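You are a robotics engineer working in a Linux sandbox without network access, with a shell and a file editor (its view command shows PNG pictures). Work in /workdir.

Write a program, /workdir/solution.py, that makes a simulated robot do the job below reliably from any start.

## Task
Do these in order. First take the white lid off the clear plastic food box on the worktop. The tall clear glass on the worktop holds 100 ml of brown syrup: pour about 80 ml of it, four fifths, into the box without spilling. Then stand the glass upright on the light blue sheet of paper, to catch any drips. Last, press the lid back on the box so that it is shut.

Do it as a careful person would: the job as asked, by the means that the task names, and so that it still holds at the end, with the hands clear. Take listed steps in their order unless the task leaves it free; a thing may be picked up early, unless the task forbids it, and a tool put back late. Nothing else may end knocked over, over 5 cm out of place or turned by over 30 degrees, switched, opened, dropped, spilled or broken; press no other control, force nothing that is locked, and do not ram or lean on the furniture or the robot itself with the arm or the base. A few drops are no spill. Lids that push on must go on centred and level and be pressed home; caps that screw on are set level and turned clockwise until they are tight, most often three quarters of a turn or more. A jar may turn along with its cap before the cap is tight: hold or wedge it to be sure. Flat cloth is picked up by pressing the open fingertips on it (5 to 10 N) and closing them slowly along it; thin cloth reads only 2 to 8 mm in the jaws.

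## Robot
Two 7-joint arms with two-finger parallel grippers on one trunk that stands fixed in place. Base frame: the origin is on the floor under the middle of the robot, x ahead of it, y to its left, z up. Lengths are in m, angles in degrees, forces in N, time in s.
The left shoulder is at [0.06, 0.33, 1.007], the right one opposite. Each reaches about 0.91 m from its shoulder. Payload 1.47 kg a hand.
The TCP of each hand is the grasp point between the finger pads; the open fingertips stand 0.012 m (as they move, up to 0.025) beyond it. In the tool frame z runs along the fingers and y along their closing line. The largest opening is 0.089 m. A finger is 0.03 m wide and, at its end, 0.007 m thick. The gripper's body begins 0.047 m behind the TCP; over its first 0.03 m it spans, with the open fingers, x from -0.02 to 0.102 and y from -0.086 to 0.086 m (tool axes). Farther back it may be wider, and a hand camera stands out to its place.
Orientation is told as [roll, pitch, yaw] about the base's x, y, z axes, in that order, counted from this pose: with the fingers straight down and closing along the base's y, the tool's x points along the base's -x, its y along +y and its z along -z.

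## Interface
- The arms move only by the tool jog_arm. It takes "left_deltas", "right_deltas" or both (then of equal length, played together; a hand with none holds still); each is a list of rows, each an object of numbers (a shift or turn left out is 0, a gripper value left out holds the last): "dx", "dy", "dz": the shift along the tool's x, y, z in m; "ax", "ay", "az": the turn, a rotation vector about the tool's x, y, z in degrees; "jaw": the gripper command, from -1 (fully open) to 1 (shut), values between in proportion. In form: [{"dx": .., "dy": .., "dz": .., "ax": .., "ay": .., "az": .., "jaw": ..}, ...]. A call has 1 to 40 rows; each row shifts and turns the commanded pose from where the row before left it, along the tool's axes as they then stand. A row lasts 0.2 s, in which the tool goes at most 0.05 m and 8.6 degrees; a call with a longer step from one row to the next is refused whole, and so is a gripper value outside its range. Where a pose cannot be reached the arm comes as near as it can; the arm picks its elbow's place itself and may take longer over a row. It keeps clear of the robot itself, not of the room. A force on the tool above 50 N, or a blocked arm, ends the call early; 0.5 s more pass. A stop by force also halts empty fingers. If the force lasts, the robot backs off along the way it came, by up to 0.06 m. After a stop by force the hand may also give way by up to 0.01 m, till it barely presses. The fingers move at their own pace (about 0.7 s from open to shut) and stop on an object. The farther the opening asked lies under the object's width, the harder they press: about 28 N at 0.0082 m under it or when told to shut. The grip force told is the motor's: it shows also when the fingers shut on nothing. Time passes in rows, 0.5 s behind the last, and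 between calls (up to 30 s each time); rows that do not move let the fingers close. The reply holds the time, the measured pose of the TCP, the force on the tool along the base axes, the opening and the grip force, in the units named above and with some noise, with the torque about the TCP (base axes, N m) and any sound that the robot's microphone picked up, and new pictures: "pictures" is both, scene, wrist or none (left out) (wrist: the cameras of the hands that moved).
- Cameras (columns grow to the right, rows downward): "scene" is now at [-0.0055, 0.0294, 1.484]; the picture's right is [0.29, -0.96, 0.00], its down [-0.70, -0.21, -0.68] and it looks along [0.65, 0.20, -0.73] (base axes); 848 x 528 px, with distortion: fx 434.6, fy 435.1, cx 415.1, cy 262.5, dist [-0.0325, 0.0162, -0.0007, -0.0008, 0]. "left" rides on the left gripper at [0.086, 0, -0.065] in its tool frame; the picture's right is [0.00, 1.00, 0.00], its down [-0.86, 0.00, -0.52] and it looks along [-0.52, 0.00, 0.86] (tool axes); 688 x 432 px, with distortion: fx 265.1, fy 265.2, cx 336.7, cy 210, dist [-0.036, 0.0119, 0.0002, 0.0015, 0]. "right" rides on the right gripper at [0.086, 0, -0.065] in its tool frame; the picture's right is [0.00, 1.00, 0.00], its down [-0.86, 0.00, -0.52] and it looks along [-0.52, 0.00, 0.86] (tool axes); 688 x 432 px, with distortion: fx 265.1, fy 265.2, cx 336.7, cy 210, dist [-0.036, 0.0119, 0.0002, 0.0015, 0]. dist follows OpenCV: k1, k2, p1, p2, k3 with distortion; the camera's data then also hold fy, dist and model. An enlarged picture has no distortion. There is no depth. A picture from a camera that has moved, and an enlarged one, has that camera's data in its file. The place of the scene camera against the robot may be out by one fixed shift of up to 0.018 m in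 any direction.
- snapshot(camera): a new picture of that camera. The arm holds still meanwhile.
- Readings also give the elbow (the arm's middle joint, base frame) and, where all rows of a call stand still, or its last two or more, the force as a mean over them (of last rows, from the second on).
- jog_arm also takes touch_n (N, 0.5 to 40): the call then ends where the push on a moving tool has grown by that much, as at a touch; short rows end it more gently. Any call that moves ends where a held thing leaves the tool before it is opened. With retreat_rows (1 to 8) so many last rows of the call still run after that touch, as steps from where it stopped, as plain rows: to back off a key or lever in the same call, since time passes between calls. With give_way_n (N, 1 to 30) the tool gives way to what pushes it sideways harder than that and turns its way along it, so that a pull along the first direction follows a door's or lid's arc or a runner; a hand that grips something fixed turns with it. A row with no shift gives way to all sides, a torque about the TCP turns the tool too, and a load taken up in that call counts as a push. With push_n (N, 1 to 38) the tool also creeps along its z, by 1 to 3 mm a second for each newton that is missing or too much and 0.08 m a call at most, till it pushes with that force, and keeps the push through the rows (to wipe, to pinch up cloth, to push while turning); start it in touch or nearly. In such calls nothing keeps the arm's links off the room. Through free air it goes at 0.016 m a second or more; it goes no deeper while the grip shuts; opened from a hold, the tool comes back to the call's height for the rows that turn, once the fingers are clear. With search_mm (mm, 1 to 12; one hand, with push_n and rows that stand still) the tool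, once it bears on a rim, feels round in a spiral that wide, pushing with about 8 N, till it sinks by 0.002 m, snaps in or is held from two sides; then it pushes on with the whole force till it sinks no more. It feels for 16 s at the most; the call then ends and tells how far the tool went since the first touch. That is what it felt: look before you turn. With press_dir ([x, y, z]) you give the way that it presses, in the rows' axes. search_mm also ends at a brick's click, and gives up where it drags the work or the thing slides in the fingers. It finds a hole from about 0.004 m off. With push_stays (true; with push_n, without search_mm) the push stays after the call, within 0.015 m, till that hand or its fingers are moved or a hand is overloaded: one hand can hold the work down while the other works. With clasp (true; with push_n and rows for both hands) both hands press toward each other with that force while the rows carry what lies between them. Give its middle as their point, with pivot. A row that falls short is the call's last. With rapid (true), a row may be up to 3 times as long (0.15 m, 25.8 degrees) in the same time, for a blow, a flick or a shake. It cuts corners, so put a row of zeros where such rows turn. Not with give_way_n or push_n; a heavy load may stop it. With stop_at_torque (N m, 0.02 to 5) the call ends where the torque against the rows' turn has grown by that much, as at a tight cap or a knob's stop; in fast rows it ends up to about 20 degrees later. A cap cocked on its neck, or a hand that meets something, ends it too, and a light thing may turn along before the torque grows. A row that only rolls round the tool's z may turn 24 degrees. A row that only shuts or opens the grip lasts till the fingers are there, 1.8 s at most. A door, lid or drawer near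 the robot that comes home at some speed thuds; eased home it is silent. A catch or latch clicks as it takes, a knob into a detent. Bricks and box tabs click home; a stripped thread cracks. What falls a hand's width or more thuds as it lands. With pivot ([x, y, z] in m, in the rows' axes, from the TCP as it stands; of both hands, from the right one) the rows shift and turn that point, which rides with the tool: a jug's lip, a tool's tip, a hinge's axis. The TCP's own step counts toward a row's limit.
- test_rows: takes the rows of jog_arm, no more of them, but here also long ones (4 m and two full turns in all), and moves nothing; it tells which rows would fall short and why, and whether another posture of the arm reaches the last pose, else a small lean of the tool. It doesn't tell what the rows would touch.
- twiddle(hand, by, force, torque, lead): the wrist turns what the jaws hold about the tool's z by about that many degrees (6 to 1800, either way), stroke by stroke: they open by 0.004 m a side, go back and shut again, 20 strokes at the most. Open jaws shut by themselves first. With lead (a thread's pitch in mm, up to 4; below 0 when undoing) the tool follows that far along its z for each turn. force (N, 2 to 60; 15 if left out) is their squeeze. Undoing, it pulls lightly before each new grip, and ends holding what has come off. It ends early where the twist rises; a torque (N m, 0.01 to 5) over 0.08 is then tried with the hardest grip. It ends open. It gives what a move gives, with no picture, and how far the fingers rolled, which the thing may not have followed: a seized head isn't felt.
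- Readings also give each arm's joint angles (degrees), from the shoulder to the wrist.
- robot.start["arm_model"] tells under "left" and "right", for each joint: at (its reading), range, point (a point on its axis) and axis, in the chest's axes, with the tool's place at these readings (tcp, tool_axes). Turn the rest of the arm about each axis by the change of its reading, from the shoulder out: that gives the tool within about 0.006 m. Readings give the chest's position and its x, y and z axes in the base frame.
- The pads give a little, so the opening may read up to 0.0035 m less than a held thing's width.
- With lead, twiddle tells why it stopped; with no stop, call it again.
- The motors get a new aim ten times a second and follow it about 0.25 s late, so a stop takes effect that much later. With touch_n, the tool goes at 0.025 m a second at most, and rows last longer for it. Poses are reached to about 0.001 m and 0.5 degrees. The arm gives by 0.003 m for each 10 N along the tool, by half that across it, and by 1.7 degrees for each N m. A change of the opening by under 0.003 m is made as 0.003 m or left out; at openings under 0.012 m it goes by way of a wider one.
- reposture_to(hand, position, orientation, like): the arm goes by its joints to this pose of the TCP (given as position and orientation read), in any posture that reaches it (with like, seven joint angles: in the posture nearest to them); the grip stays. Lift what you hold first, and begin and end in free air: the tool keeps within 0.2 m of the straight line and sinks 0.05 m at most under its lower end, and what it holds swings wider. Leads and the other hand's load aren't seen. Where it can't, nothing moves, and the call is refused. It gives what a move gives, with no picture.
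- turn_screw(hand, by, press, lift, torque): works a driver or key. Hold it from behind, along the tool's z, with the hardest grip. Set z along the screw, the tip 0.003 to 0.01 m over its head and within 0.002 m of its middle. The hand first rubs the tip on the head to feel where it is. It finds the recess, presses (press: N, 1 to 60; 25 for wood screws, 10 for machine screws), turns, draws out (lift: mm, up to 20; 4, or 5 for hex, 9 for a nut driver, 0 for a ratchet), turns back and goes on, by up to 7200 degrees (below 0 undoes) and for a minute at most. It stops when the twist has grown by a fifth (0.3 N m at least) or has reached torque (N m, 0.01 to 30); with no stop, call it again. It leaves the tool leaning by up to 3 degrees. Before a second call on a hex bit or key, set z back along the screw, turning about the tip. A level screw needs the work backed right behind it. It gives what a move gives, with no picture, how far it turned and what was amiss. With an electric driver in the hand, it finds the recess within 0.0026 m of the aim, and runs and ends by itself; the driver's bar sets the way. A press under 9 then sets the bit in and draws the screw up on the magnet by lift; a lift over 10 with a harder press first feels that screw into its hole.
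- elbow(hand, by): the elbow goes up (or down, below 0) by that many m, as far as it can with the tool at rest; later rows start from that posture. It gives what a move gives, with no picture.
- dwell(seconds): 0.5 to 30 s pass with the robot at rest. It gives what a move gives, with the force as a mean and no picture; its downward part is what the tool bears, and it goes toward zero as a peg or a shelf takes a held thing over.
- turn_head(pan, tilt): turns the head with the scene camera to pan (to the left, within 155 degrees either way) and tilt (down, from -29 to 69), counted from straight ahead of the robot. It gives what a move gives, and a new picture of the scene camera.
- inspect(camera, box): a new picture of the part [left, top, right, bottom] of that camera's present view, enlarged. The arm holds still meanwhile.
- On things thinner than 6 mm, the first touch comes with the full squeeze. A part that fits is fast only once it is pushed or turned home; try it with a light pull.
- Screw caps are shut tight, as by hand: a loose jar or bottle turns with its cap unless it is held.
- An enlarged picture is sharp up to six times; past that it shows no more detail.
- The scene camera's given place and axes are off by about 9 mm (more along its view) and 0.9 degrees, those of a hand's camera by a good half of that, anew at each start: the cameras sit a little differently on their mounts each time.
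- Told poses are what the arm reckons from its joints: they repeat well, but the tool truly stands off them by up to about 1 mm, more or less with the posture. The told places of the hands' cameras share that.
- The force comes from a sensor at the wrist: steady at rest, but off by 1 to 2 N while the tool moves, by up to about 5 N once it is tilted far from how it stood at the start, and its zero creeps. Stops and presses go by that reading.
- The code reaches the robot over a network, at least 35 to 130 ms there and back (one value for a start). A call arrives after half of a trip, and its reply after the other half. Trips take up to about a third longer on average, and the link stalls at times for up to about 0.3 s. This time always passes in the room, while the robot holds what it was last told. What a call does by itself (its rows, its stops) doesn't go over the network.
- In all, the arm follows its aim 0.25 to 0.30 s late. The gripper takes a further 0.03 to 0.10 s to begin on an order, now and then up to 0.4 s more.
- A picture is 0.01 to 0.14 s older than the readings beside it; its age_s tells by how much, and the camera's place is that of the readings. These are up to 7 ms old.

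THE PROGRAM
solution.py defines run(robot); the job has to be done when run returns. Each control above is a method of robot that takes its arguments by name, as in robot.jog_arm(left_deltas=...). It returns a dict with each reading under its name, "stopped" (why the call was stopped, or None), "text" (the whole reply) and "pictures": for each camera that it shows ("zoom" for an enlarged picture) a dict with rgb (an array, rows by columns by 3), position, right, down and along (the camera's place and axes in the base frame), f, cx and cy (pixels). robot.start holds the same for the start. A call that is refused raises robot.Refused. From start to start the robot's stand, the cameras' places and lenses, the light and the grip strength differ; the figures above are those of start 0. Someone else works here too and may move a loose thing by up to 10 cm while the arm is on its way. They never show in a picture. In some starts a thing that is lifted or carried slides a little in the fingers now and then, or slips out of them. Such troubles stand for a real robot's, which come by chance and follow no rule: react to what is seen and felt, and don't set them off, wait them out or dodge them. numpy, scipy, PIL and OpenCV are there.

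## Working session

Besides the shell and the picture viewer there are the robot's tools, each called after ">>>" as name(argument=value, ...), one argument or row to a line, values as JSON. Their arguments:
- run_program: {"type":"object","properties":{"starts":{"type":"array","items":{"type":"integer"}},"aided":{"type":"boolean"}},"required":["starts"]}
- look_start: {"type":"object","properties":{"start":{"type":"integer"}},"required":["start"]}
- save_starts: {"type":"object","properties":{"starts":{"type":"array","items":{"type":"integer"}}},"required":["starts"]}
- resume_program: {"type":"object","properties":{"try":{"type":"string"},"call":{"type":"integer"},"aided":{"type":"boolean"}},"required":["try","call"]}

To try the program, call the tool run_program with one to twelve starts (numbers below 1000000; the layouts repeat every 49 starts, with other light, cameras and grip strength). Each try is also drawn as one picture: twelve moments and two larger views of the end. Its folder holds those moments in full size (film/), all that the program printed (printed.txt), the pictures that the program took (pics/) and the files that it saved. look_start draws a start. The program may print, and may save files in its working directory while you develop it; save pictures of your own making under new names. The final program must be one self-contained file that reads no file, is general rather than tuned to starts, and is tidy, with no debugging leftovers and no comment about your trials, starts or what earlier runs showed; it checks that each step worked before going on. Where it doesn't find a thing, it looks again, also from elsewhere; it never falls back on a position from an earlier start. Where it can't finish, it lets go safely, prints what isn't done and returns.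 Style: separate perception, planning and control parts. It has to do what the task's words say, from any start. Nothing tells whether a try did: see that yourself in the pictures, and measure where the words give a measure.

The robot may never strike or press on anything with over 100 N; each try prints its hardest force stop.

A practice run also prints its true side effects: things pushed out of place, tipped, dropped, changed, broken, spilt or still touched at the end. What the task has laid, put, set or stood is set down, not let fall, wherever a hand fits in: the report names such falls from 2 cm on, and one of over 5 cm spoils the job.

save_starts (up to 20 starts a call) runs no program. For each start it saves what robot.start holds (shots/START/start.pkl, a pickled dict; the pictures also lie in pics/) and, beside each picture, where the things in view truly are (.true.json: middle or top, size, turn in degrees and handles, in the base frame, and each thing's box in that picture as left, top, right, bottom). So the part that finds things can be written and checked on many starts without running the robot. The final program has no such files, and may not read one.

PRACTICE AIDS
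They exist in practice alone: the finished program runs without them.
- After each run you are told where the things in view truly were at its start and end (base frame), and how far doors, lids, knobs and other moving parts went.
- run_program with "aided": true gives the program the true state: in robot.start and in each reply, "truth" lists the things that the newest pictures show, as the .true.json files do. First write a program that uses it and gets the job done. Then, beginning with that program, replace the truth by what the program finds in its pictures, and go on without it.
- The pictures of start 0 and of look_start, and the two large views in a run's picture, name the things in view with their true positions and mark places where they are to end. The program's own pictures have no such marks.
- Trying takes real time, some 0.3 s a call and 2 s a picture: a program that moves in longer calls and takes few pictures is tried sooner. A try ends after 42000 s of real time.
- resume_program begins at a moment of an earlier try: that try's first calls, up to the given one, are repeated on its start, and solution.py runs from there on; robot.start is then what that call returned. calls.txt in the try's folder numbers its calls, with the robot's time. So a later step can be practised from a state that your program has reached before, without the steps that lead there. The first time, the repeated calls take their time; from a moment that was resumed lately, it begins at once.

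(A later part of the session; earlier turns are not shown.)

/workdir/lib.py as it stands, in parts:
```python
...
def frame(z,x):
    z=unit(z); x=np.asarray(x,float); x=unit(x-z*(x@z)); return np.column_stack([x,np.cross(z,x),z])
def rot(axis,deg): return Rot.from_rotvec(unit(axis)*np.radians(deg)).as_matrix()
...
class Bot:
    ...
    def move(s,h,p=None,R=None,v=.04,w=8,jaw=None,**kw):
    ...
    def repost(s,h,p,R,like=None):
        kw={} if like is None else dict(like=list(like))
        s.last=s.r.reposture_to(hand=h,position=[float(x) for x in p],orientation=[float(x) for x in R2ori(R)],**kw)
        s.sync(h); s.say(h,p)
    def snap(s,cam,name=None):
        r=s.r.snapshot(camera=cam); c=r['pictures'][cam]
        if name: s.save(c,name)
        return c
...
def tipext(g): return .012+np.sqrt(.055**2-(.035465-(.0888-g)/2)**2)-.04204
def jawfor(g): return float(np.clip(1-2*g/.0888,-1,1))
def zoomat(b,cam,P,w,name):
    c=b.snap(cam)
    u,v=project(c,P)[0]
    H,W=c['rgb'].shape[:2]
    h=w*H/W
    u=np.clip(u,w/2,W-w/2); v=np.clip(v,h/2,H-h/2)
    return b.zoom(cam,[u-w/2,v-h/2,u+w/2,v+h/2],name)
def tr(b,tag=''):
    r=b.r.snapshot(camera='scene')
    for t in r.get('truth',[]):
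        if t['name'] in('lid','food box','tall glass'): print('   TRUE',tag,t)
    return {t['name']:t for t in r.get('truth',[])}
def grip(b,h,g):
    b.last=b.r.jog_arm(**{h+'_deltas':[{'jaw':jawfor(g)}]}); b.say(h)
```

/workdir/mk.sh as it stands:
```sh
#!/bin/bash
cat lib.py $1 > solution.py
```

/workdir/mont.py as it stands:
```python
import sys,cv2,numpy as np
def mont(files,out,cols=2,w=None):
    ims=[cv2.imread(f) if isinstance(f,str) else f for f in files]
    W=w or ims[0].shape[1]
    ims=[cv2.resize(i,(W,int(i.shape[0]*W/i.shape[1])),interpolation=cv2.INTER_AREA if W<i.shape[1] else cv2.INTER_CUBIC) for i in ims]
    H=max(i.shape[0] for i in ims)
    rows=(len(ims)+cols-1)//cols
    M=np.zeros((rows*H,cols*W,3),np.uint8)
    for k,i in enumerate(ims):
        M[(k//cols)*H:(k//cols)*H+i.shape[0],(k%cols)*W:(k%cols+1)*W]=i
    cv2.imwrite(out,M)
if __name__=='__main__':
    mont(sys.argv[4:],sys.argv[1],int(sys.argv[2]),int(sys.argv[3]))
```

```bash
cd /workdir/runs/007_start4; grep -v "joints allow" printed.txt | grep -v "tall glass" | cut -c1-200 | head -32; python3 ../../mont.py /tmp/m.png 2 848 l0.png l1.png l2_11.png s3.png
```

```text
t=58.0 left pos [0.4651, 0.1909, 0.9725] ('err', [0.1, 5.9, -0.5]) ori [-75.0, 0.0, -0.2] F [-0.1, 0.8, -0.2] T [-0.02, -0.01, -0.02] gap 0.0399 0.2 J [-10.9, 5.3, -2.5, 132.6, 70.1, 87.9, 130.7] stop
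   TRUE  {'name': 'food box', 'centre': [0.465, 0.098, 0.944], 'size': [0.162, 0.09, 0.061], 'yaw': -90.0, 'tilt': 0, 'foot_top_z': [0.914, 0.975]}
   TRUE  {'name': 'lid', 'centre': [0.465, 0.098, 0.973], 'size': [0.17, 0.098, 0.017], 'yaw': -90.0, 'tilt': 0, 'foot_top_z': [0.965, 0.982]}
t=58.9 left pos [0.4648, 0.1923, 0.9726] ('err', [-0.3, 0.4, 0.1]) ori [-75.1, 0.0, -0.2] F [0.0, -0.1, -0.1] T [0.0, -0.01, -0.01] gap 0.0399 0.0 J [-11.0, 5.2, -2.6, 132.7, 70.0, 88.1, 130.6] stop N
t=62.1 left pos [0.4649, 0.1913, 0.9977] ('err', [-0.2, -0.6, 0.2]) ori [-75.1, 0.0, -0.2] F [-0.1, -0.5, -2.6] T [-0.04, 0.0, -0.02] gap 0.0405 0.7 J [-11.0, 2.2, -2.7, 132.1, 69.8, 89.3, 134.0] stop
   TRUE  {'name': 'food box', 'centre': [0.466, 0.098, 0.953], 'size': [0.162, 0.09, 0.061], 'yaw': -90.0, 'tilt': 7, 'foot_top_z': [0.913, 0.993]}
   TRUE  {'name': 'lid', 'centre': [0.466, 0.095, 0.982], 'size': [0.17, 0.098, 0.017], 'yaw': -90.0, 'tilt': 7, 'foot_top_z': [0.963, 1.001]}
t=63.0 left pos [0.4649, 0.1919, 0.9992] ('err', [-0.2, 0.0, 0.2]) ori [-75.1, -0.1, -0.1] F [0.0, -0.2, -2.3] T [-0.01, -0.02, 0.01] gap 0.0405 0.5 J [-11.1, 2.0, -2.7, 132.0, 69.8, 89.4, 134.2] stop
RF [-0.9, 0.9, 5.5] [-0.08, 0.0, -0.06]
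   TRUE  {'name': 'food box', 'centre': [0.466, 0.098, 0.953], 'size': [0.162, 0.09, 0.061], 'yaw': -90.0, 'tilt': 8, 'foot_top_z': [0.913, 0.994]}
   TRUE  {'name': 'lid', 'centre': [0.466, 0.095, 0.982], 'size': [0.17, 0.098, 0.017], 'yaw': -90.0, 'tilt': 8, 'foot_top_z': [0.963, 1.002]}
t=63.9 left pos [0.4647, 0.1915, 1.0004] ('err', [-0.4, -0.4, -0.1]) ori [-75.0, -0.1, -0.2] F [0.3, -0.8, -2.5] T [-0.02, -0.01, -0.01] gap 0.0405 0.7 J [-11.1, 1.9, -2.7, 132.0, 69.8, 89.4, 134.3] s
RF [-0.8, 0.8, 5.6] [-0.07, 0.0, -0.03]
   TRUE  {'name': 'food box', 'centre': [0.466, 0.098, 0.954], 'size': [0.162, 0.09, 0.061], 'yaw': -90.0, 'tilt': 8, 'foot_top_z': [0.913, 0.995]}
   TRUE  {'name': 'lid', 'centre': [0.466, 0.094, 0.983], 'size': [0.17, 0.098, 0.017], 'yaw': -90.0, 'tilt': 8, 'foot_top_z': [0.963, 1.003]}
t=64.7 left pos [0.4645, 0.1911, 1.0023] ('err', [-0.6, -0.8, 0.3]) ori [-75.0, -0.1, -0.2] F [0.2, -0.6, -2.8] T [-0.04, -0.01, -0.01] gap 0.0405 0.9 J [-11.0, 1.7, -2.7, 132.0, 69.8, 89.5, 134.6] st
RF [-1.1, 0.6, 6.1] [-0.08, 0.01, -0.02]
   TRUE  {'name': 'food box', 'centre': [0.466, 0.098, 0.955], 'size': [0.162, 0.09, 0.061], 'yaw': -90.0, 'tilt': 9, 'foot_top_z': [0.912, 0.997]}
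   TRUE  {'name': 'lid', 'centre': [0.466, 0.094, 0.984], 'size': [0.17, 0.098, 0.017], 'yaw': -90.0, 'tilt': 9, 'foot_top_z': [0.962, 1.005]}
t=65.6 left pos [0.4647, 0.1915, 1.0037] ('err', [-0.4, -0.4, 0.2]) ori [-75.0, 0.0, -0.2] F [0.2, -0.5, -2.6] T [-0.02, 0.01, -0.03] gap 0.0405 1.1 J [-11.1, 1.5, -2.7, 131.9, 69.7, 89.6, 134.8] stop
RF [-1.1, 0.7, 6.3] [-0.07, 0.02, -0.04]
   TRUE  {'name': 'food box', 'centre': [0.466, 0.098, 0.955], 'size': [0.162, 0.09, 0.061], 'yaw': -90.0, 'tilt': 9, 'foot_top_z': [0.912, 0.998]}
   TRUE  {'name': 'lid', 'centre': [0.466, 0.094, 0.984], 'size': [0.17, 0.098, 0.017], 'yaw': -90.0, 'tilt': 9, 'foot_top_z': [0.962, 1.006]}
t=66.5 left pos [0.4644, 0.1912, 1.0045] ('err', [-0.7, -0.7, -0.5]) ori [-75.0, 0.0, -0.2] F [0.2, -0.5, -2.8] T [-0.06, -0.01, 0.01] gap 0.0405 1.0 J [-11.1, 1.4, -2.7, 131.9, 69.7, 89.6, 134.9] sto
RF [-1.0, 0.7, 6.3] [-0.08, 0.01, -0.02]
   TRUE  {'name': 'food box', 'centre': [0.466, 0.098, 0.956], 'size': [0.162, 0.09, 0.061], 'yaw': -90.0, 'tilt': 10, 'foot_top_z': [0.912, 0.999]}
   TRUE  {'name': 'lid', 'centre': [0.466, 0.093, 0.984], 'size': [0.17, 0.098, 0.017], 'yaw': -90.0, 'tilt': 10, 'foot_top_z': [0.962, 1.007]}
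t=67.4 left pos [0.4642, 0.1921, 1.0064] ('err', [-0.9, 0.2, -0.1]) ori [-75.1, -0.1, -0.2] F [0.2, -1.2, -2.9] T [-0.07, -0.01, -0.01] gap 0.0405 0.6 J [-11.1, 1.2, -2.8, 131.9, 69.6, 89.8, 135.1] st
RF [-1.0, 1.0, 6.6] [-0.1, 0.01, -0.02]
   TRUE  {'name': 'food box', 'centre': [0.466, 0.098, 0.957], 'size': [0.162, 0.09, 0.061], 'yaw': -90.0, 'tilt': 10, 'foot_top_z': [0.912, 1.001]}
   TRUE  {'name': 'lid', 'centre': [0.466, 0.093, 0.985], 'size': [0.17, 0.098, 0.017], 'yaw': -90.0, 'tilt': 10, 'foot_top_z': [0.962, 1.009]}
t=68.3 left pos [0.4643, 0.1914, 1.0081] ('err', [-0.8, -0.5, 0.1]) ori [-75.1, 0.0, -0.2] F [0.1, -1.1, -3.0] T [-0.06, -0.02, 0.02] gap 0.0405 0.8 J [-11.1, 1.0, -2.8, 131.8, 69.7, 89.8, 135.3] stop
```

View /tmp/m.png

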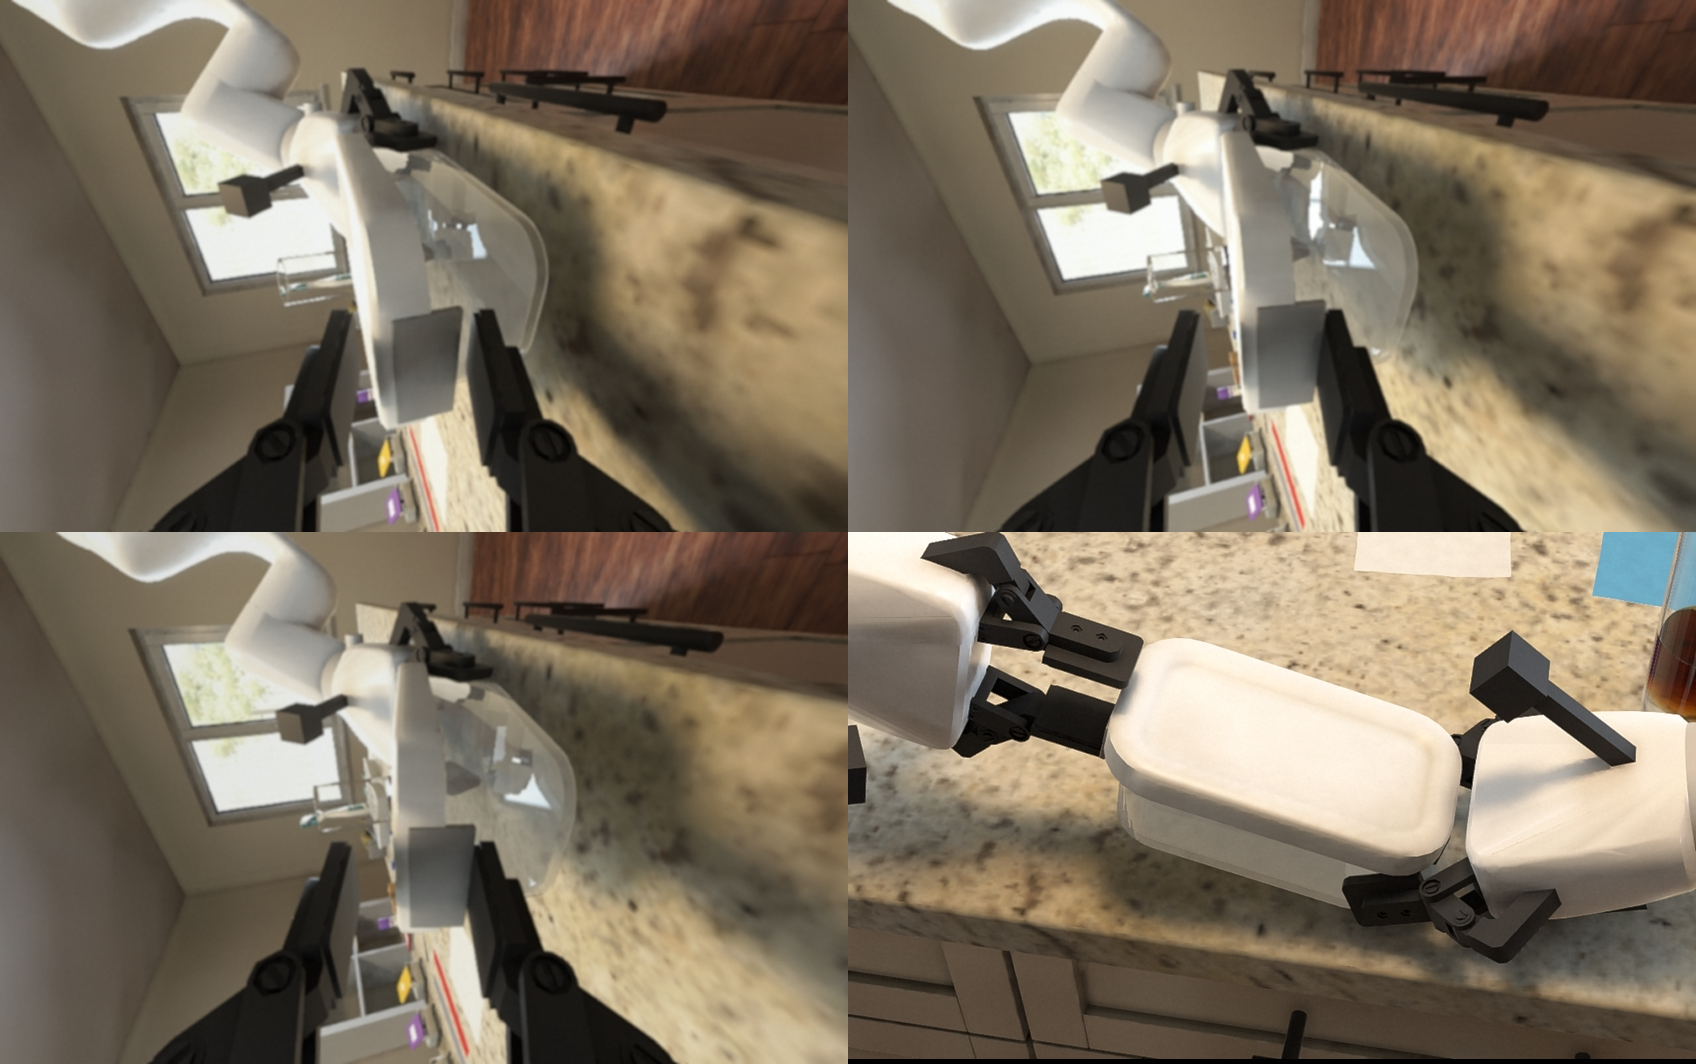

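```bash
cd /workdir; cat > e5.py <<'E'
def run(robot):
    b=Bot(robot)
    L=np.array([.465,.1,.973])
    b.move('left',L+[0,.2,.1])
    a=np.radians(15)
    R=frame([0,-np.cos(a),-np.sin(a)],[0,0,1])
    b.move('left',R=R,jaw=jawfor(.064))
    # top corner of the fingertips
    off=R@np.array([.015,0,tipext(.051)])
    tip=np.array([.465,.1795,.9625])
    b.move('left',tip-off+[0,.03,0])
    b.snap('left','l0')
    b.move('left',tip-off,v=.003,touch_n=3)
    b.snap('left','l1')
    grip(b,'left',.04)
    tr(b)
    b.snap('left','l2')
    hinge=np.array([.465,.184,.977])
    p0=b.p['left'].copy()
    for k in range(1,9):
        d=rot([1,0,0],6*k)@(tip-hinge)-(tip-hinge)
        b.move('left',p0+d,v=.002)
        print('RF',b.last['right_force'],b.last['right_wrist_torque'])
        tr(b)
        if k%4==0: zoomat(b,'scene',L+[0,.06,0],120,f's{k}')
    b.snap('left','l3')
E
./mk.sh e5.py
```

```text
(no output)
```

>>> resume_program(
  try="006_start4",
  call=43,
  aided=true,
)

```text
start 4: the program ran to its end; ended at 68 s after 30 calls; force stops 0; side effects: food box is still touched; picture: runs/008_start4/film.png
truly, at the start (base frame, m): food box middle [0.465, 0.1, 0.944], turned -90.0 degrees; tall glass middle [0.62, -0.12, 0.989], turned -90.0 degrees; craft paper middle [0.785, -0.12, 0.914], its own corners [[0.713, -0.058, 0.914], [0.705, -0.172, 0.916], [0.857, -0.182, 0.914], [0.864, -0.069, 0.914]], 100% lying open; lid middle [0.465, 0.1, 0.973], turned -90.0 degrees
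truly, at the end (base frame, m): food box middle [0.465, 0.101, 0.944], turned -90.0 degrees; tall glass middle [0.62, -0.12, 0.989], turned -90.0 degrees; craft paper middle [0.785, -0.12, 0.914], its own corners [[0.713, -0.058, 0.914], [0.705, -0.172, 0.916], [0.857, -0.182, 0.914], [0.864, -0.069, 0.914]], 100% lying open; lid middle [0.465, 0.101, 0.973], turned -90.0 degrees; middle cupboard drawer middle [0.693, 0.0, 0.79], slid to 0.0 (shut 0.0, open 0.575); note paper middle [0.785, 0.05, 0.914], its own corners [[0.711, 0.094, 0.914], [0.72, -0.006, 0.916], [0.859, 0.006, 0.914], [0.85, 0.106, 0.914]], 100% lying open; yarn tassel middle [0.773, 0.476, 0.917]; yarn tassel middle [0.772, 0.495, 0.917]; glue stick middle [0.855, 0.347, 0.957], turned -142.0 degrees; glue stick knob middle [0.854, 0.347, 0.92], turned to 720.0 degrees (shut 0.0, open 1800.0); top left drawer unit drawer middle [0.693, 0.5, 0.789], slid to 0.0 (shut 0.0, open 0.575); yarn tassel middle [0.774, 0.518, 0.916]; crayon middle [0.75, -0.255, 0.918], turned -69.0 degrees; crayon middle [0.808, -0.25, 0.918], turned -104.0 degrees
truly, parts that move: middle cupboard drawer slides from 0 (shut) to 575 (open) mm: 0 at the start, 0 to 0 on the way, 0 at the end; top left drawer unit drawer slides from 0 (shut) to 575 (open) mm: 0 at the start, 0 to 0 on the way, 0 at the end; glue stick knob turns from 0 (shut) to 1800 (open) degrees: 720 at the start, 720 to 720 on the way, 720 at the end
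064, 0.062, 0.15], 'yaw': -90.0, 'tilt': 0, 'foot_top_z': [0.914, 1.064]}
   TRUE  {'name': 'lid', 'centre': [0.465, 0.101, 0.974], 'size': [0.17, 0.098, 0.017], 'yaw': -90.0, 'tilt': 0, 'foot_top_z': [0.965, 0.982]}
t=65.5 left pos [0.4778, 0.2745, 1.0484] ('err', [12.8, 60.1, 94.5]) ori [-68.1, 44.2, 14.8] F [-0.2, -0.2, -0.4] T [-0.05, -0.01, 0.01] gap 0.0399 0.0 J [48.7, 44.1, -94.0, 117.6, 85.4, 139.2, 174.9] stop None
    ["left joints allow a turn about the tool's z of: [350.0, 0.0]"]
RF [-0.8, 1.4, 1.5] [-0.39, -0.06, -0.1]
   TRUE  {'name': 'food box', 'centre': [0.465, 0.101, 0.944], 'size': [0.162, 0.09, 0.061], 'yaw': -90.0, 'tilt': 0, 'foot_top_z': [0.914, 0.975]}
   TRUE  {'name': 'tall glass', 'centre': [0.62, -0.12, 0.989], 'size': [0.064, 0.062, 0.15], 'yaw': -90.0, 'tilt': 0, 'foot_top_z': [0.914, 1.064]}
   TRUE  {'name': 'lid', 'centre': [0.465, 0.101, 0.974], 'size': [0.17, 0.098, 0.017], 'yaw': -90.0, 'tilt': 0, 'foot_top_z': [0.965, 0.982]}
t=66.3 left pos [0.4774, 0.2757, 1.048] ('err', [12.4, 59.8, 93.5]) ori [-68.1, 44.2, 14.7] F [0.1, -0.4, -0.6] T [-0.07, -0.01, -0.02] gap 0.0399 0.1 J [48.4, 44.1, -93.9, 117.5, 85.2, 139.3, 174.7] stop None
    ["left joints allow a turn about the tool's z of: [350.0, 0.0]"]
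RF [-0.4, 1.4, 1.1] [-0.26, 0.03, -0.01]
   TRUE  {'name': 'food box', 'centre': [0.465, 0.101, 0.945], 'size': [0.162, 0.09, 0.061], 'yaw': -90.0, 'tilt': 0, 'foot_top_z': [0.914, 0.975]}
   TRUE  {'name': 'tall glass', 'centre': [0.62, -0.12, 0.989], 'size': [0.064, 0.062, 0.15], 'yaw': -90.0, 'tilt': 0, 'foot_top_z': [0.914, 1.064]}
   TRUE  {'name': 'lid', 'centre': [0.464, 0.101, 0.974], 'size': [0.17, 0.098, 0.017], 'yaw': -90.0, 'tilt': 0, 'foot_top_z': [0.965, 0.982]}
t=67.2 left pos [0.4771, 0.2777, 1.0494] ('err', [12.1, 60.4, 94.1]) ori [-68.1, 44.2, 14.8] F [-0.1, -0.1, -0.6] T [-0.07, -0.01, -0.01] gap 0.0399 0.0 J [48.1, 44.0, -93.9, 117.3, 84.9, 139.4, 174.7] stop None
    ["left joints allow a turn about the tool's z of: [350.0, 0.0]"]
RF [-2.4, 0.9, 3.9] [-0.7, -0.07, -0.24]
   TRUE  {'name': 'food box', 'centre': [0.465, 0.101, 0.944], 'size': [0.162, 0.09, 0.061], 'yaw': -90.0, 'tilt': 0, 'foot_top_z': [0.914, 0.975]}
   TRUE  {'name': 'tall glass', 'centre': [0.62, -0.12, 0.989], 'size': [0.064, 0.062, 0.15], 'yaw': -90.0, 'tilt': 0, 'foot_top_z': [0.914, 1.064]}
   TRUE  {'name': 'lid', 'centre': [0.465, 0.101, 0.973], 'size': [0.17, 0.098, 0.017], 'yaw': -90.0, 'tilt': 0, 'foot_top_z': [0.965, 0.982]}
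```

```bash
cd /workdir/runs/008_start4; grep -v "joints allow" printed.txt | grep -v "tall glass" | grep -v "'food box'" | cut -c1-200 | head -42; python3 ../../mont.py /tmp/m.png 2 848 l0.png l1.png l2.png l3.png s4.png s8.png
```

```text
t=53.0 left pos [0.4649, 0.3004, 1.0729] ('err', [-0.1, 0.4, -0.1]) ori [-74.9, 0.0, -0.1] F [-0.1, 0.2, -0.4] T [-0.05, -0.01, 0.0] gap 0.0399 0.1 J [-19.4, 2.7, -10.2, 118.8, 61.0, 106.1, 140.1] sto
t=56.1 left pos [0.4651, 0.3001, 1.0733] ('err', [0.1, 0.1, 0.3]) ori [-68.3, 45.2, 15.6] F [-0.1, -0.1, -0.1] T [-0.02, -0.01, -0.01] gap 0.0639 0.2 J [44.5, 49.3, -99.4, 115.7, 86.4, 148.8, 175.3] s
t=57.1 left pos [0.481, 0.2801, 1.0493] ('err', [16.0, 45.1, 95.5]) ori [-68.5, 44.8, 14.9] F [0.0, -0.1, -0.1] T [-0.01, -0.01, -0.01] gap 0.0639 0.0 J [46.3, 49.1, -95.3, 116.7, 88.8, 144.2, 175.3] 
t=59.0 left pos [0.4762, 0.2653, 1.0473] ('err', [11.2, 60.3, 93.5]) ori [-68.1, 44.2, 14.7] F [0.1, 0.2, -0.2] T [-0.02, 0.0, -0.02] gap 0.0639 0.1 J [50.9, 44.4, -95.0, 118.9, 86.1, 138.8, 175.3] st
t=60.1 left pos [0.4761, 0.2653, 1.0473]  ori [-68.1, 44.2, 14.8] F [-0.1, 0.2, -0.1] T [-0.02, -0.01, 0.01] gap 0.0399 0.0 J [50.9, 44.4, -95.0, 118.9, 86.2, 138.8, 175.3] stop None
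   TRUE  {'name': 'lid', 'centre': [0.465, 0.101, 0.974], 'size': [0.17, 0.098, 0.017], 'yaw': -90.0, 'tilt': 0, 'foot_top_z': [0.965, 0.982]}
t=61.0 left pos [0.4769, 0.2669, 1.0474] ('err', [11.9, 60.3, 94.0]) ori [-68.1, 44.2, 14.8] F [0.2, 0.2, -0.3] T [-0.05, 0.0, -0.05] gap 0.0399 0.0 J [50.4, 44.4, -94.8, 118.7, 86.1, 138.8, 175.3] st
RF [-0.4, 1.5, 1.0] [-0.32, -0.05, -0.07]
   TRUE  {'name': 'lid', 'centre': [0.464, 0.101, 0.973], 'size': [0.17, 0.098, 0.017], 'yaw': -90.0, 'tilt': 0, 'foot_top_z': [0.965, 0.982]}
t=61.9 left pos [0.4766, 0.2681, 1.0475] ('err', [11.6, 60.0, 94.3]) ori [-68.1, 44.2, 14.8] F [0.0, 0.2, -0.4] T [-0.06, -0.01, -0.01] gap 0.0399 0.0 J [50.2, 44.4, -94.7, 118.6, 85.9, 138.9, 175.1] 
RF [-0.6, 2.2, 1.3] [-0.37, -0.04, -0.03]
   TRUE  {'name': 'lid', 'centre': [0.465, 0.101, 0.974], 'size': [0.17, 0.098, 0.017], 'yaw': -90.0, 'tilt': 0, 'foot_top_z': [0.965, 0.982]}
t=62.7 left pos [0.4778, 0.2697, 1.0474] ('err', [12.8, 60.0, 94.3]) ori [-68.1, 44.2, 14.7] F [-0.1, 0.0, -0.3] T [-0.04, 0.0, 0.0] gap 0.0399 0.0 J [49.7, 44.3, -94.4, 118.2, 85.9, 139.0, 175.1] sto
RF [-0.8, 1.6, 1.1] [-0.32, -0.06, -0.08]
   TRUE  {'name': 'lid', 'centre': [0.465, 0.101, 0.973], 'size': [0.17, 0.098, 0.017], 'yaw': -90.0, 'tilt': 0, 'foot_top_z': [0.965, 0.982]}
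t=63.6 left pos [0.4772, 0.2715, 1.0474] ('err', [12.2, 60.2, 94.2]) ori [-68.1, 44.2, 14.7] F [-0.1, -0.2, -0.4] T [-0.04, -0.01, 0.01] gap 0.0399 0.1 J [49.3, 44.3, -94.2, 118.1, 85.6, 139.1, 174.9]
RF [-0.2, 1.3, 2.0] [-0.47, -0.03, -0.04]
   TRUE  {'name': 'lid', 'centre': [0.464, 0.101, 0.974], 'size': [0.17, 0.098, 0.017], 'yaw': -90.0, 'tilt': 0, 'foot_top_z': [0.965, 0.982]}
t=64.6 left pos [0.478, 0.273, 1.0471] ('err', [13.0, 60.1, 93.6]) ori [-68.1, 44.2, 14.7] F [-0.1, -0.2, -0.2] T [-0.02, -0.01, 0.0] gap 0.0399 0.1 J [48.8, 44.2, -94.0, 117.8, 85.6, 139.1, 174.9] st
RF [-3.4, 0.2, 4.6] [-0.75, -0.07, -0.35]
   TRUE  {'name': 'lid', 'centre': [0.465, 0.101, 0.974], 'size': [0.17, 0.098, 0.017], 'yaw': -90.0, 'tilt': 0, 'foot_top_z': [0.965, 0.982]}
t=65.5 left pos [0.4778, 0.2745, 1.0484] ('err', [12.8, 60.1, 94.5]) ori [-68.1, 44.2, 14.8] F [-0.2, -0.2, -0.4] T [-0.05, -0.01, 0.01] gap 0.0399 0.0 J [48.7, 44.1, -94.0, 117.6, 85.4, 139.2, 174.9]
RF [-0.8, 1.4, 1.5] [-0.39, -0.06, -0.1]
   TRUE  {'name': 'lid', 'centre': [0.465, 0.101, 0.974], 'size': [0.17, 0.098, 0.017], 'yaw': -90.0, 'tilt': 0, 'foot_top_z': [0.965, 0.982]}
t=66.3 left pos [0.4774, 0.2757, 1.048] ('err', [12.4, 59.8, 93.5]) ori [-68.1, 44.2, 14.7] F [0.1, -0.4, -0.6] T [-0.07, -0.01, -0.02] gap 0.0399 0.1 J [48.4, 44.1, -93.9, 117.5, 85.2, 139.3, 174.7] 
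RF [-0.4, 1.4, 1.1] [-0.26, 0.03, -0.01]
   TRUE  {'name': 'lid', 'centre': [0.464, 0.101, 0.974], 'size': [0.17, 0.098, 0.017], 'yaw': -90.0, 'tilt': 0, 'foot_top_z': [0.965, 0.982]}
t=67.2 left pos [0.4771, 0.2777, 1.0494] ('err', [12.1, 60.4, 94.1]) ori [-68.1, 44.2, 14.8] F [-0.1, -0.1, -0.6] T [-0.07, -0.01, -0.01] gap 0.0399 0.0 J [48.1, 44.0, -93.9, 117.3, 84.9, 139.4, 174.7
RF [-2.4, 0.9, 3.9] [-0.7, -0.07, -0.24]
   TRUE  {'name': 'lid', 'centre': [0.465, 0.101, 0.973], 'size': [0.17, 0.098, 0.017], 'yaw': -90.0, 'tilt': 0, 'foot_top_z': [0.965, 0.982]}
```

View /tmp/m.png

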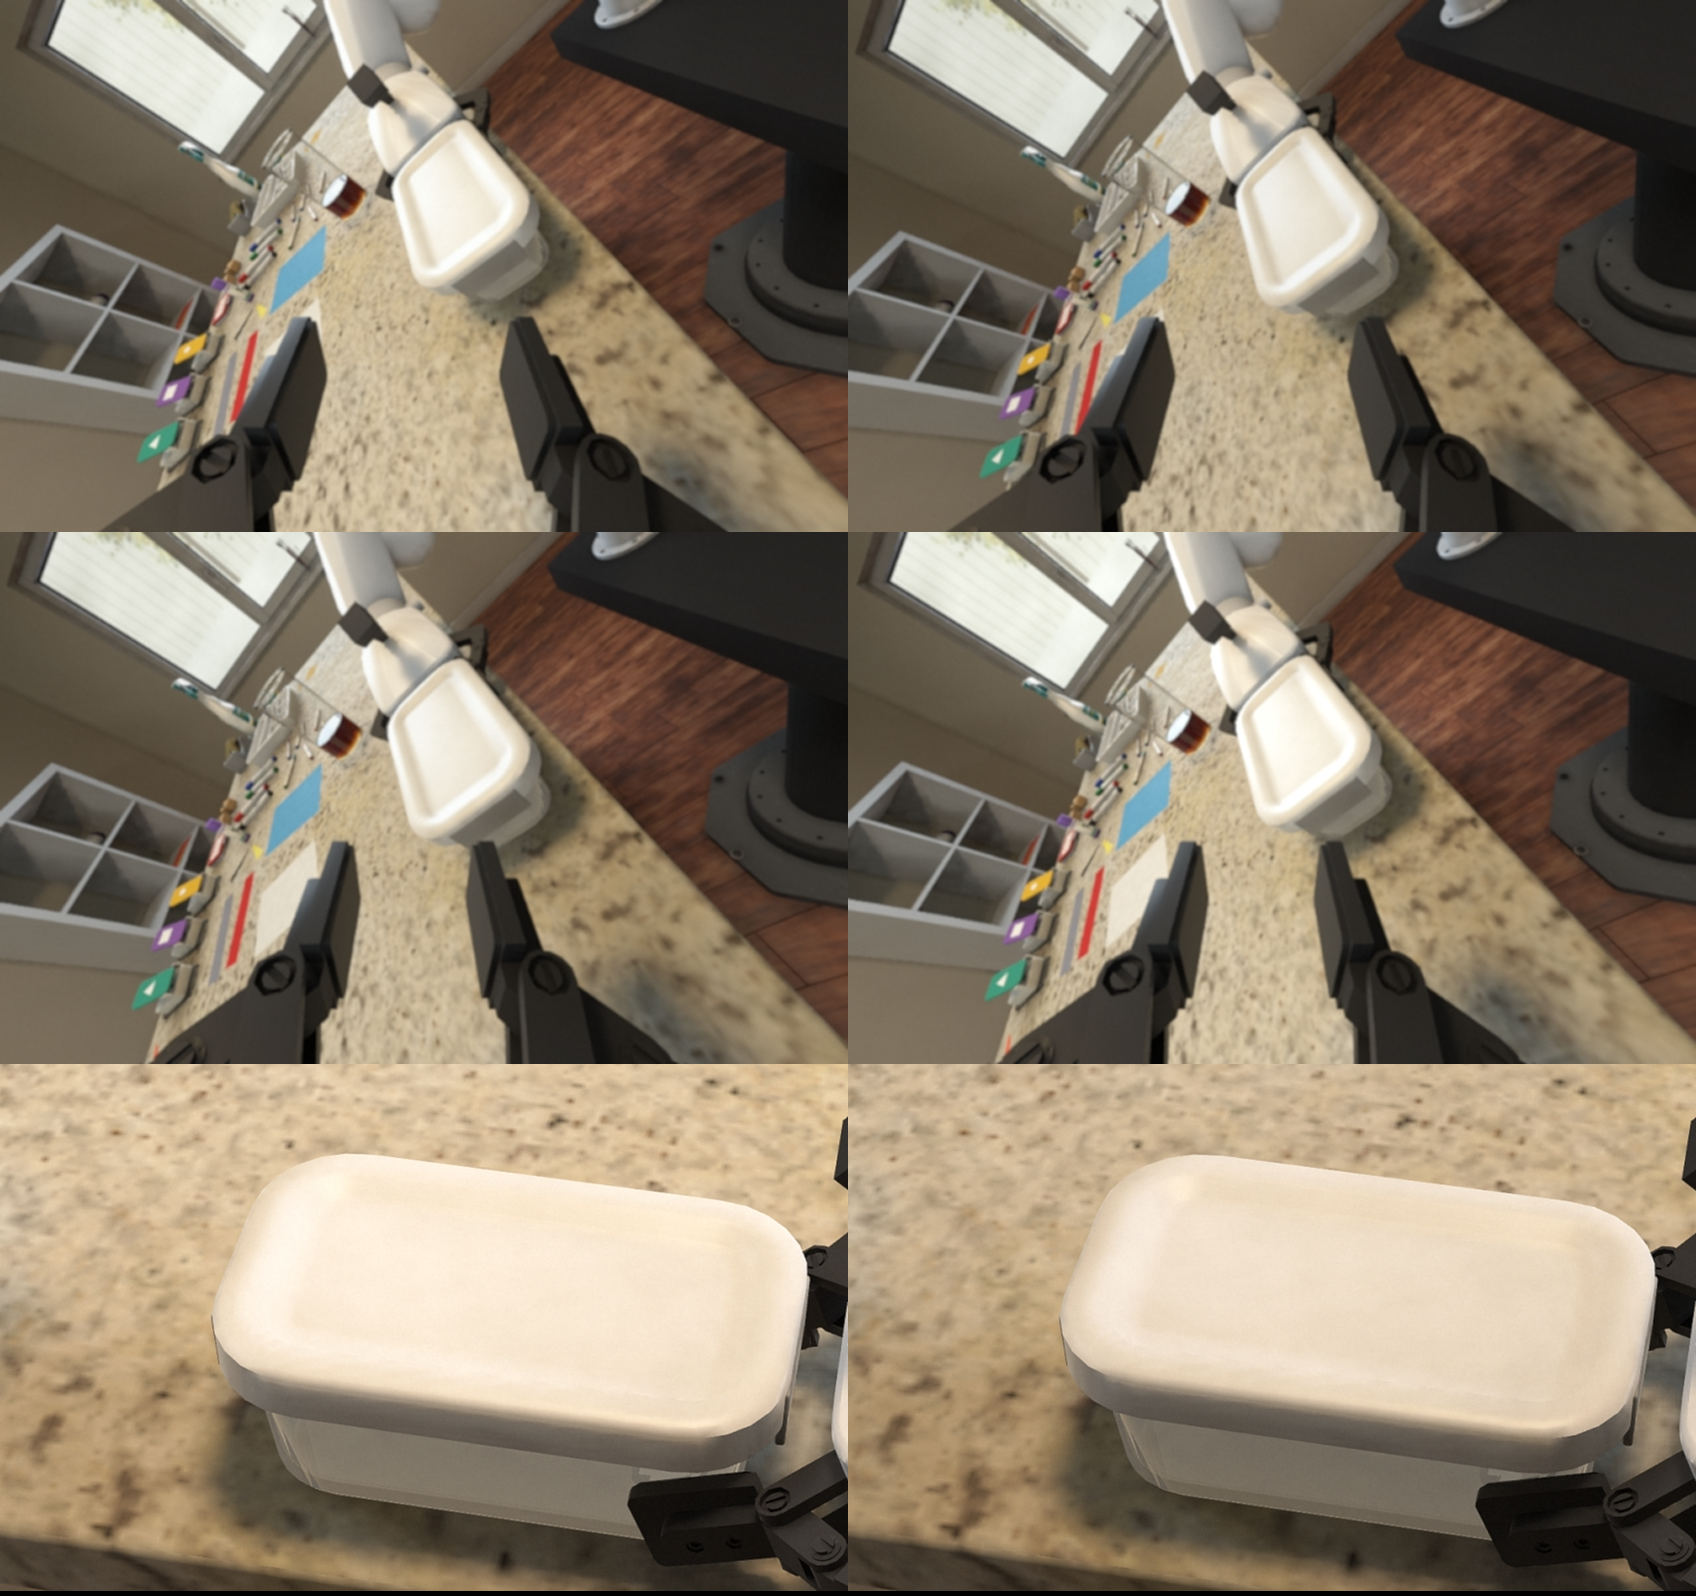

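```bash
cd /workdir; cat > e5.py <<'E'
def run(robot):
    b=Bot(robot)
    L=np.array([.465,.1,.973])
    robot.turn_head(pan=10,tilt=48)
    a=np.radians(24)
    R=frame([0,np.cos(a),-np.sin(a)],[0,0,1])
    b.repost('right',L+[0,-.16,.1],R,like=[39,12,-15,129,97,62,-137])
    b.move('right',[L[0],L[1]-.13,.9375],R)
    b.move('right',[L[0],L[1]-.065,.9375],R,v=.008)
    grip(b,'right',0)
    tr(b)
    a=np.radians(20)
    R=frame([0,-np.cos(a),-np.sin(a)],[0,0,1])
    b.repost('left',L+[0,.2,.1],R,like=[-18,11,1,132,73,96,-145])
    grip(b,'left',.064)
    # top corner of the fingertips
    off=R@np.array([.015,0,tipext(.051)])
    tip=np.array([.465,.1795,.9620])
    b.move('left',tip-off+[0,.03,0])
    b.snap('left','l0')
    b.move('left',tip-off,v=.003,touch_n=3)
    b.snap('left','l1')
    grip(b,'left',.04)
    tr(b)
    b.snap('left','l2')
    hinge=np.array([.465,.184,.977])
    p0=b.p['left'].copy()
    for k in range(1,9):
        d=rot([1,0,0],6*k)@(tip-hinge)-(tip-hinge)
        b.move('left',p0+d,v=.002)
        print('RF',b.last['right_force'],b.last['right_wrist_torque'])
        tr(b)
        if k%4==0: zoomat(b,'scene',L+[0,.06,0],120,f's{k}')
    b.snap('left','l3')
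E
./mk.sh e5.py
```

```text
(no output)
```

>>> run_program(
  starts=[4],
  aided=true,
)

```text
start 4: the program ran to its end; ended at 25 s after 36 calls; force stops 0; side effects: food box is still touched; food box/cap is still touched; picture: runs/009_start4/film.png
truly, at the start (base frame, m): food box middle [0.465, 0.1, 0.944], turned -90.0 degrees; tall glass middle [0.62, -0.12, 0.989], turned -90.0 degrees; craft paper middle [0.785, -0.12, 0.914], its own corners [[0.713, -0.058, 0.914], [0.705, -0.172, 0.916], [0.857, -0.182, 0.914], [0.864, -0.069, 0.914]], 100% lying open; lid middle [0.465, 0.1, 0.973], turned -90.0 degrees
truly, at the end (base frame, m): food box middle [0.463, 0.107, 0.945], turned -90.0 degrees; tall glass middle [0.62, -0.12, 0.989], turned -90.0 degrees; craft paper middle [0.785, -0.12, 0.914], its own corners [[0.713, -0.058, 0.914], [0.705, -0.172, 0.916], [0.857, -0.182, 0.914], [0.864, -0.069, 0.914]], 100% lying open; lid middle [0.463, 0.107, 0.974], turned -90.0 degrees; middle cupboard drawer middle [0.693, 0.0, 0.79], slid to 0.0 (shut 0.0, open 0.575); note paper middle [0.785, 0.05, 0.914], its own corners [[0.711, 0.094, 0.914], [0.72, -0.006, 0.916], [0.859, 0.006, 0.914], [0.85, 0.106, 0.914]], 100% lying open; top left drawer unit drawer middle [0.693, 0.5, 0.789], slid to 0.0 (shut 0.0, open 0.575); yarn tassel middle [0.773, 0.476, 0.917]; crayon middle [0.75, -0.255, 0.918], turned -69.0 degrees; glue stick middle [0.855, 0.347, 0.957], turned -142.0 degrees; glue stick knob middle [0.854, 0.347, 0.92], turned to 720.0 degrees (shut 0.0, open 1800.0); glue middle [0.855, 0.347, 0.984], slid to 0.008 (shut 0.0, open 0.02); yarn tassel middle [0.772, 0.495, 0.917]; yarn tassel middle [0.774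, 0.506, 0.916]
truly, parts that move: middle cupboard drawer slides from 0 (shut) to 575 (open) mm: 0 at the start, 0 to 0 on the way, 0 at the end; glue slides from 0 (shut) to 20 (open) mm: 8 at the start, 8 to 8 on the way, 8 at the end; top left drawer unit drawer slides from 0 (shut) to 575 (open) mm: 0 at the start, 0 to 0 on the way, 0 at the end; glue stick knob turns from 0 (shut) to 1800 (open) degrees: 720 at the start, 720 to 720 on the way, 720 at the end
, 'size': [0.064, 0.062, 0.15], 'yaw': -90.0, 'tilt': 0, 'foot_top_z': [0.914, 1.064]}
   TRUE  {'name': 'lid', 'centre': [0.463, 0.104, 0.974], 'size': [0.17, 0.098, 0.017], 'yaw': -90.0, 'tilt': 0, 'foot_top_z': [0.965, 0.982]}
t=23.0 left pos [0.4639, 0.21, 0.9553] ('err', [-1.1, -5.4, -0.5]) ori [0.1, 70.1, 89.9] F [-0.6, -8.1, 0.5] T [0.05, -0.05, 0.08] gap 0.05 25.2 J [-10.6, 5.1, -4.1, 132.5, 66.1, 85.1, -139.2] stop None
    ["left joints allow a turn about the tool's z of: [30.0, -310.0]"]
RF [0.1, 8.7, 2.1] [-0.39, 0.01, -0.12]
   TRUE  {'name': 'food box', 'centre': [0.464, 0.105, 0.944], 'size': [0.162, 0.09, 0.061], 'yaw': -90.0, 'tilt': 0, 'foot_top_z': [0.914, 0.975]}
   TRUE  {'name': 'tall glass', 'centre': [0.62, -0.12, 0.989], 'size': [0.064, 0.062, 0.15], 'yaw': -90.0, 'tilt': 0, 'foot_top_z': [0.914, 1.064]}
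   TRUE  {'name': 'lid', 'centre': [0.464, 0.105, 0.974], 'size': [0.17, 0.098, 0.017], 'yaw': -90.0, 'tilt': 0, 'foot_top_z': [0.965, 0.982]}
t=23.9 left pos [0.4632, 0.2109, 0.9555] ('err', [-1.8, -6.0, -0.9]) ori [0.2, 70.0, 90.0] F [-0.2, -8.7, -0.2] T [0.05, -0.06, 0.01] gap 0.05 25.1 J [-10.7, 5.0, -4.2, 132.5, 66.0, 85.2, -139.1] stop None
    ["left joints allow a turn about the tool's z of: [30.0, -310.0]"]
RF [-0.3, 10.3, 2.0] [-0.37, 0.0, -0.15]
   TRUE  {'name': 'food box', 'centre': [0.463, 0.106, 0.944], 'size': [0.162, 0.09, 0.061], 'yaw': -90.0, 'tilt': 0, 'foot_top_z': [0.914, 0.975]}
   TRUE  {'name': 'tall glass', 'centre': [0.62, -0.12, 0.989], 'size': [0.064, 0.062, 0.15], 'yaw': -90.0, 'tilt': 0, 'foot_top_z': [0.914, 1.064]}
   TRUE  {'name': 'lid', 'centre': [0.463, 0.106, 0.974], 'size': [0.17, 0.098, 0.017], 'yaw': -90.0, 'tilt': 0, 'foot_top_z': [0.965, 0.982]}
t=24.7 left pos [0.4632, 0.2118, 0.9563] ('err', [-1.8, -6.5, -0.9]) ori [0.2, 69.9, 90.0] F [-0.4, -10.8, -0.9] T [0.15, -0.05, 0.12] gap 0.05 25.3 J [-10.8, 4.9, -4.2, 132.4, 65.7, 85.3, -139.0] stop None
    ["left joints allow a turn about the tool's z of: [30.0, -310.0]"]
RF [-0.2, 12.2, 2.3] [-0.34, 0.0, -0.3]
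   TRUE  {'name': 'food box', 'centre': [0.463, 0.107, 0.945], 'size': [0.162, 0.09, 0.061], 'yaw': -90.0, 'tilt': 0, 'foot_top_z': [0.915, 0.976]}
   TRUE  {'name': 'tall glass', 'centre': [0.62, -0.12, 0.989], 'size': [0.064, 0.062, 0.15], 'yaw': -90.0, 'tilt': 0, 'foot_top_z': [0.914, 1.064]}
   TRUE  {'name': 'lid', 'centre': [0.463, 0.107, 0.974], 'size': [0.17, 0.098, 0.017], 'yaw': -90.0, 'tilt': 0, 'foot_top_z': [0.966, 0.983]}
```

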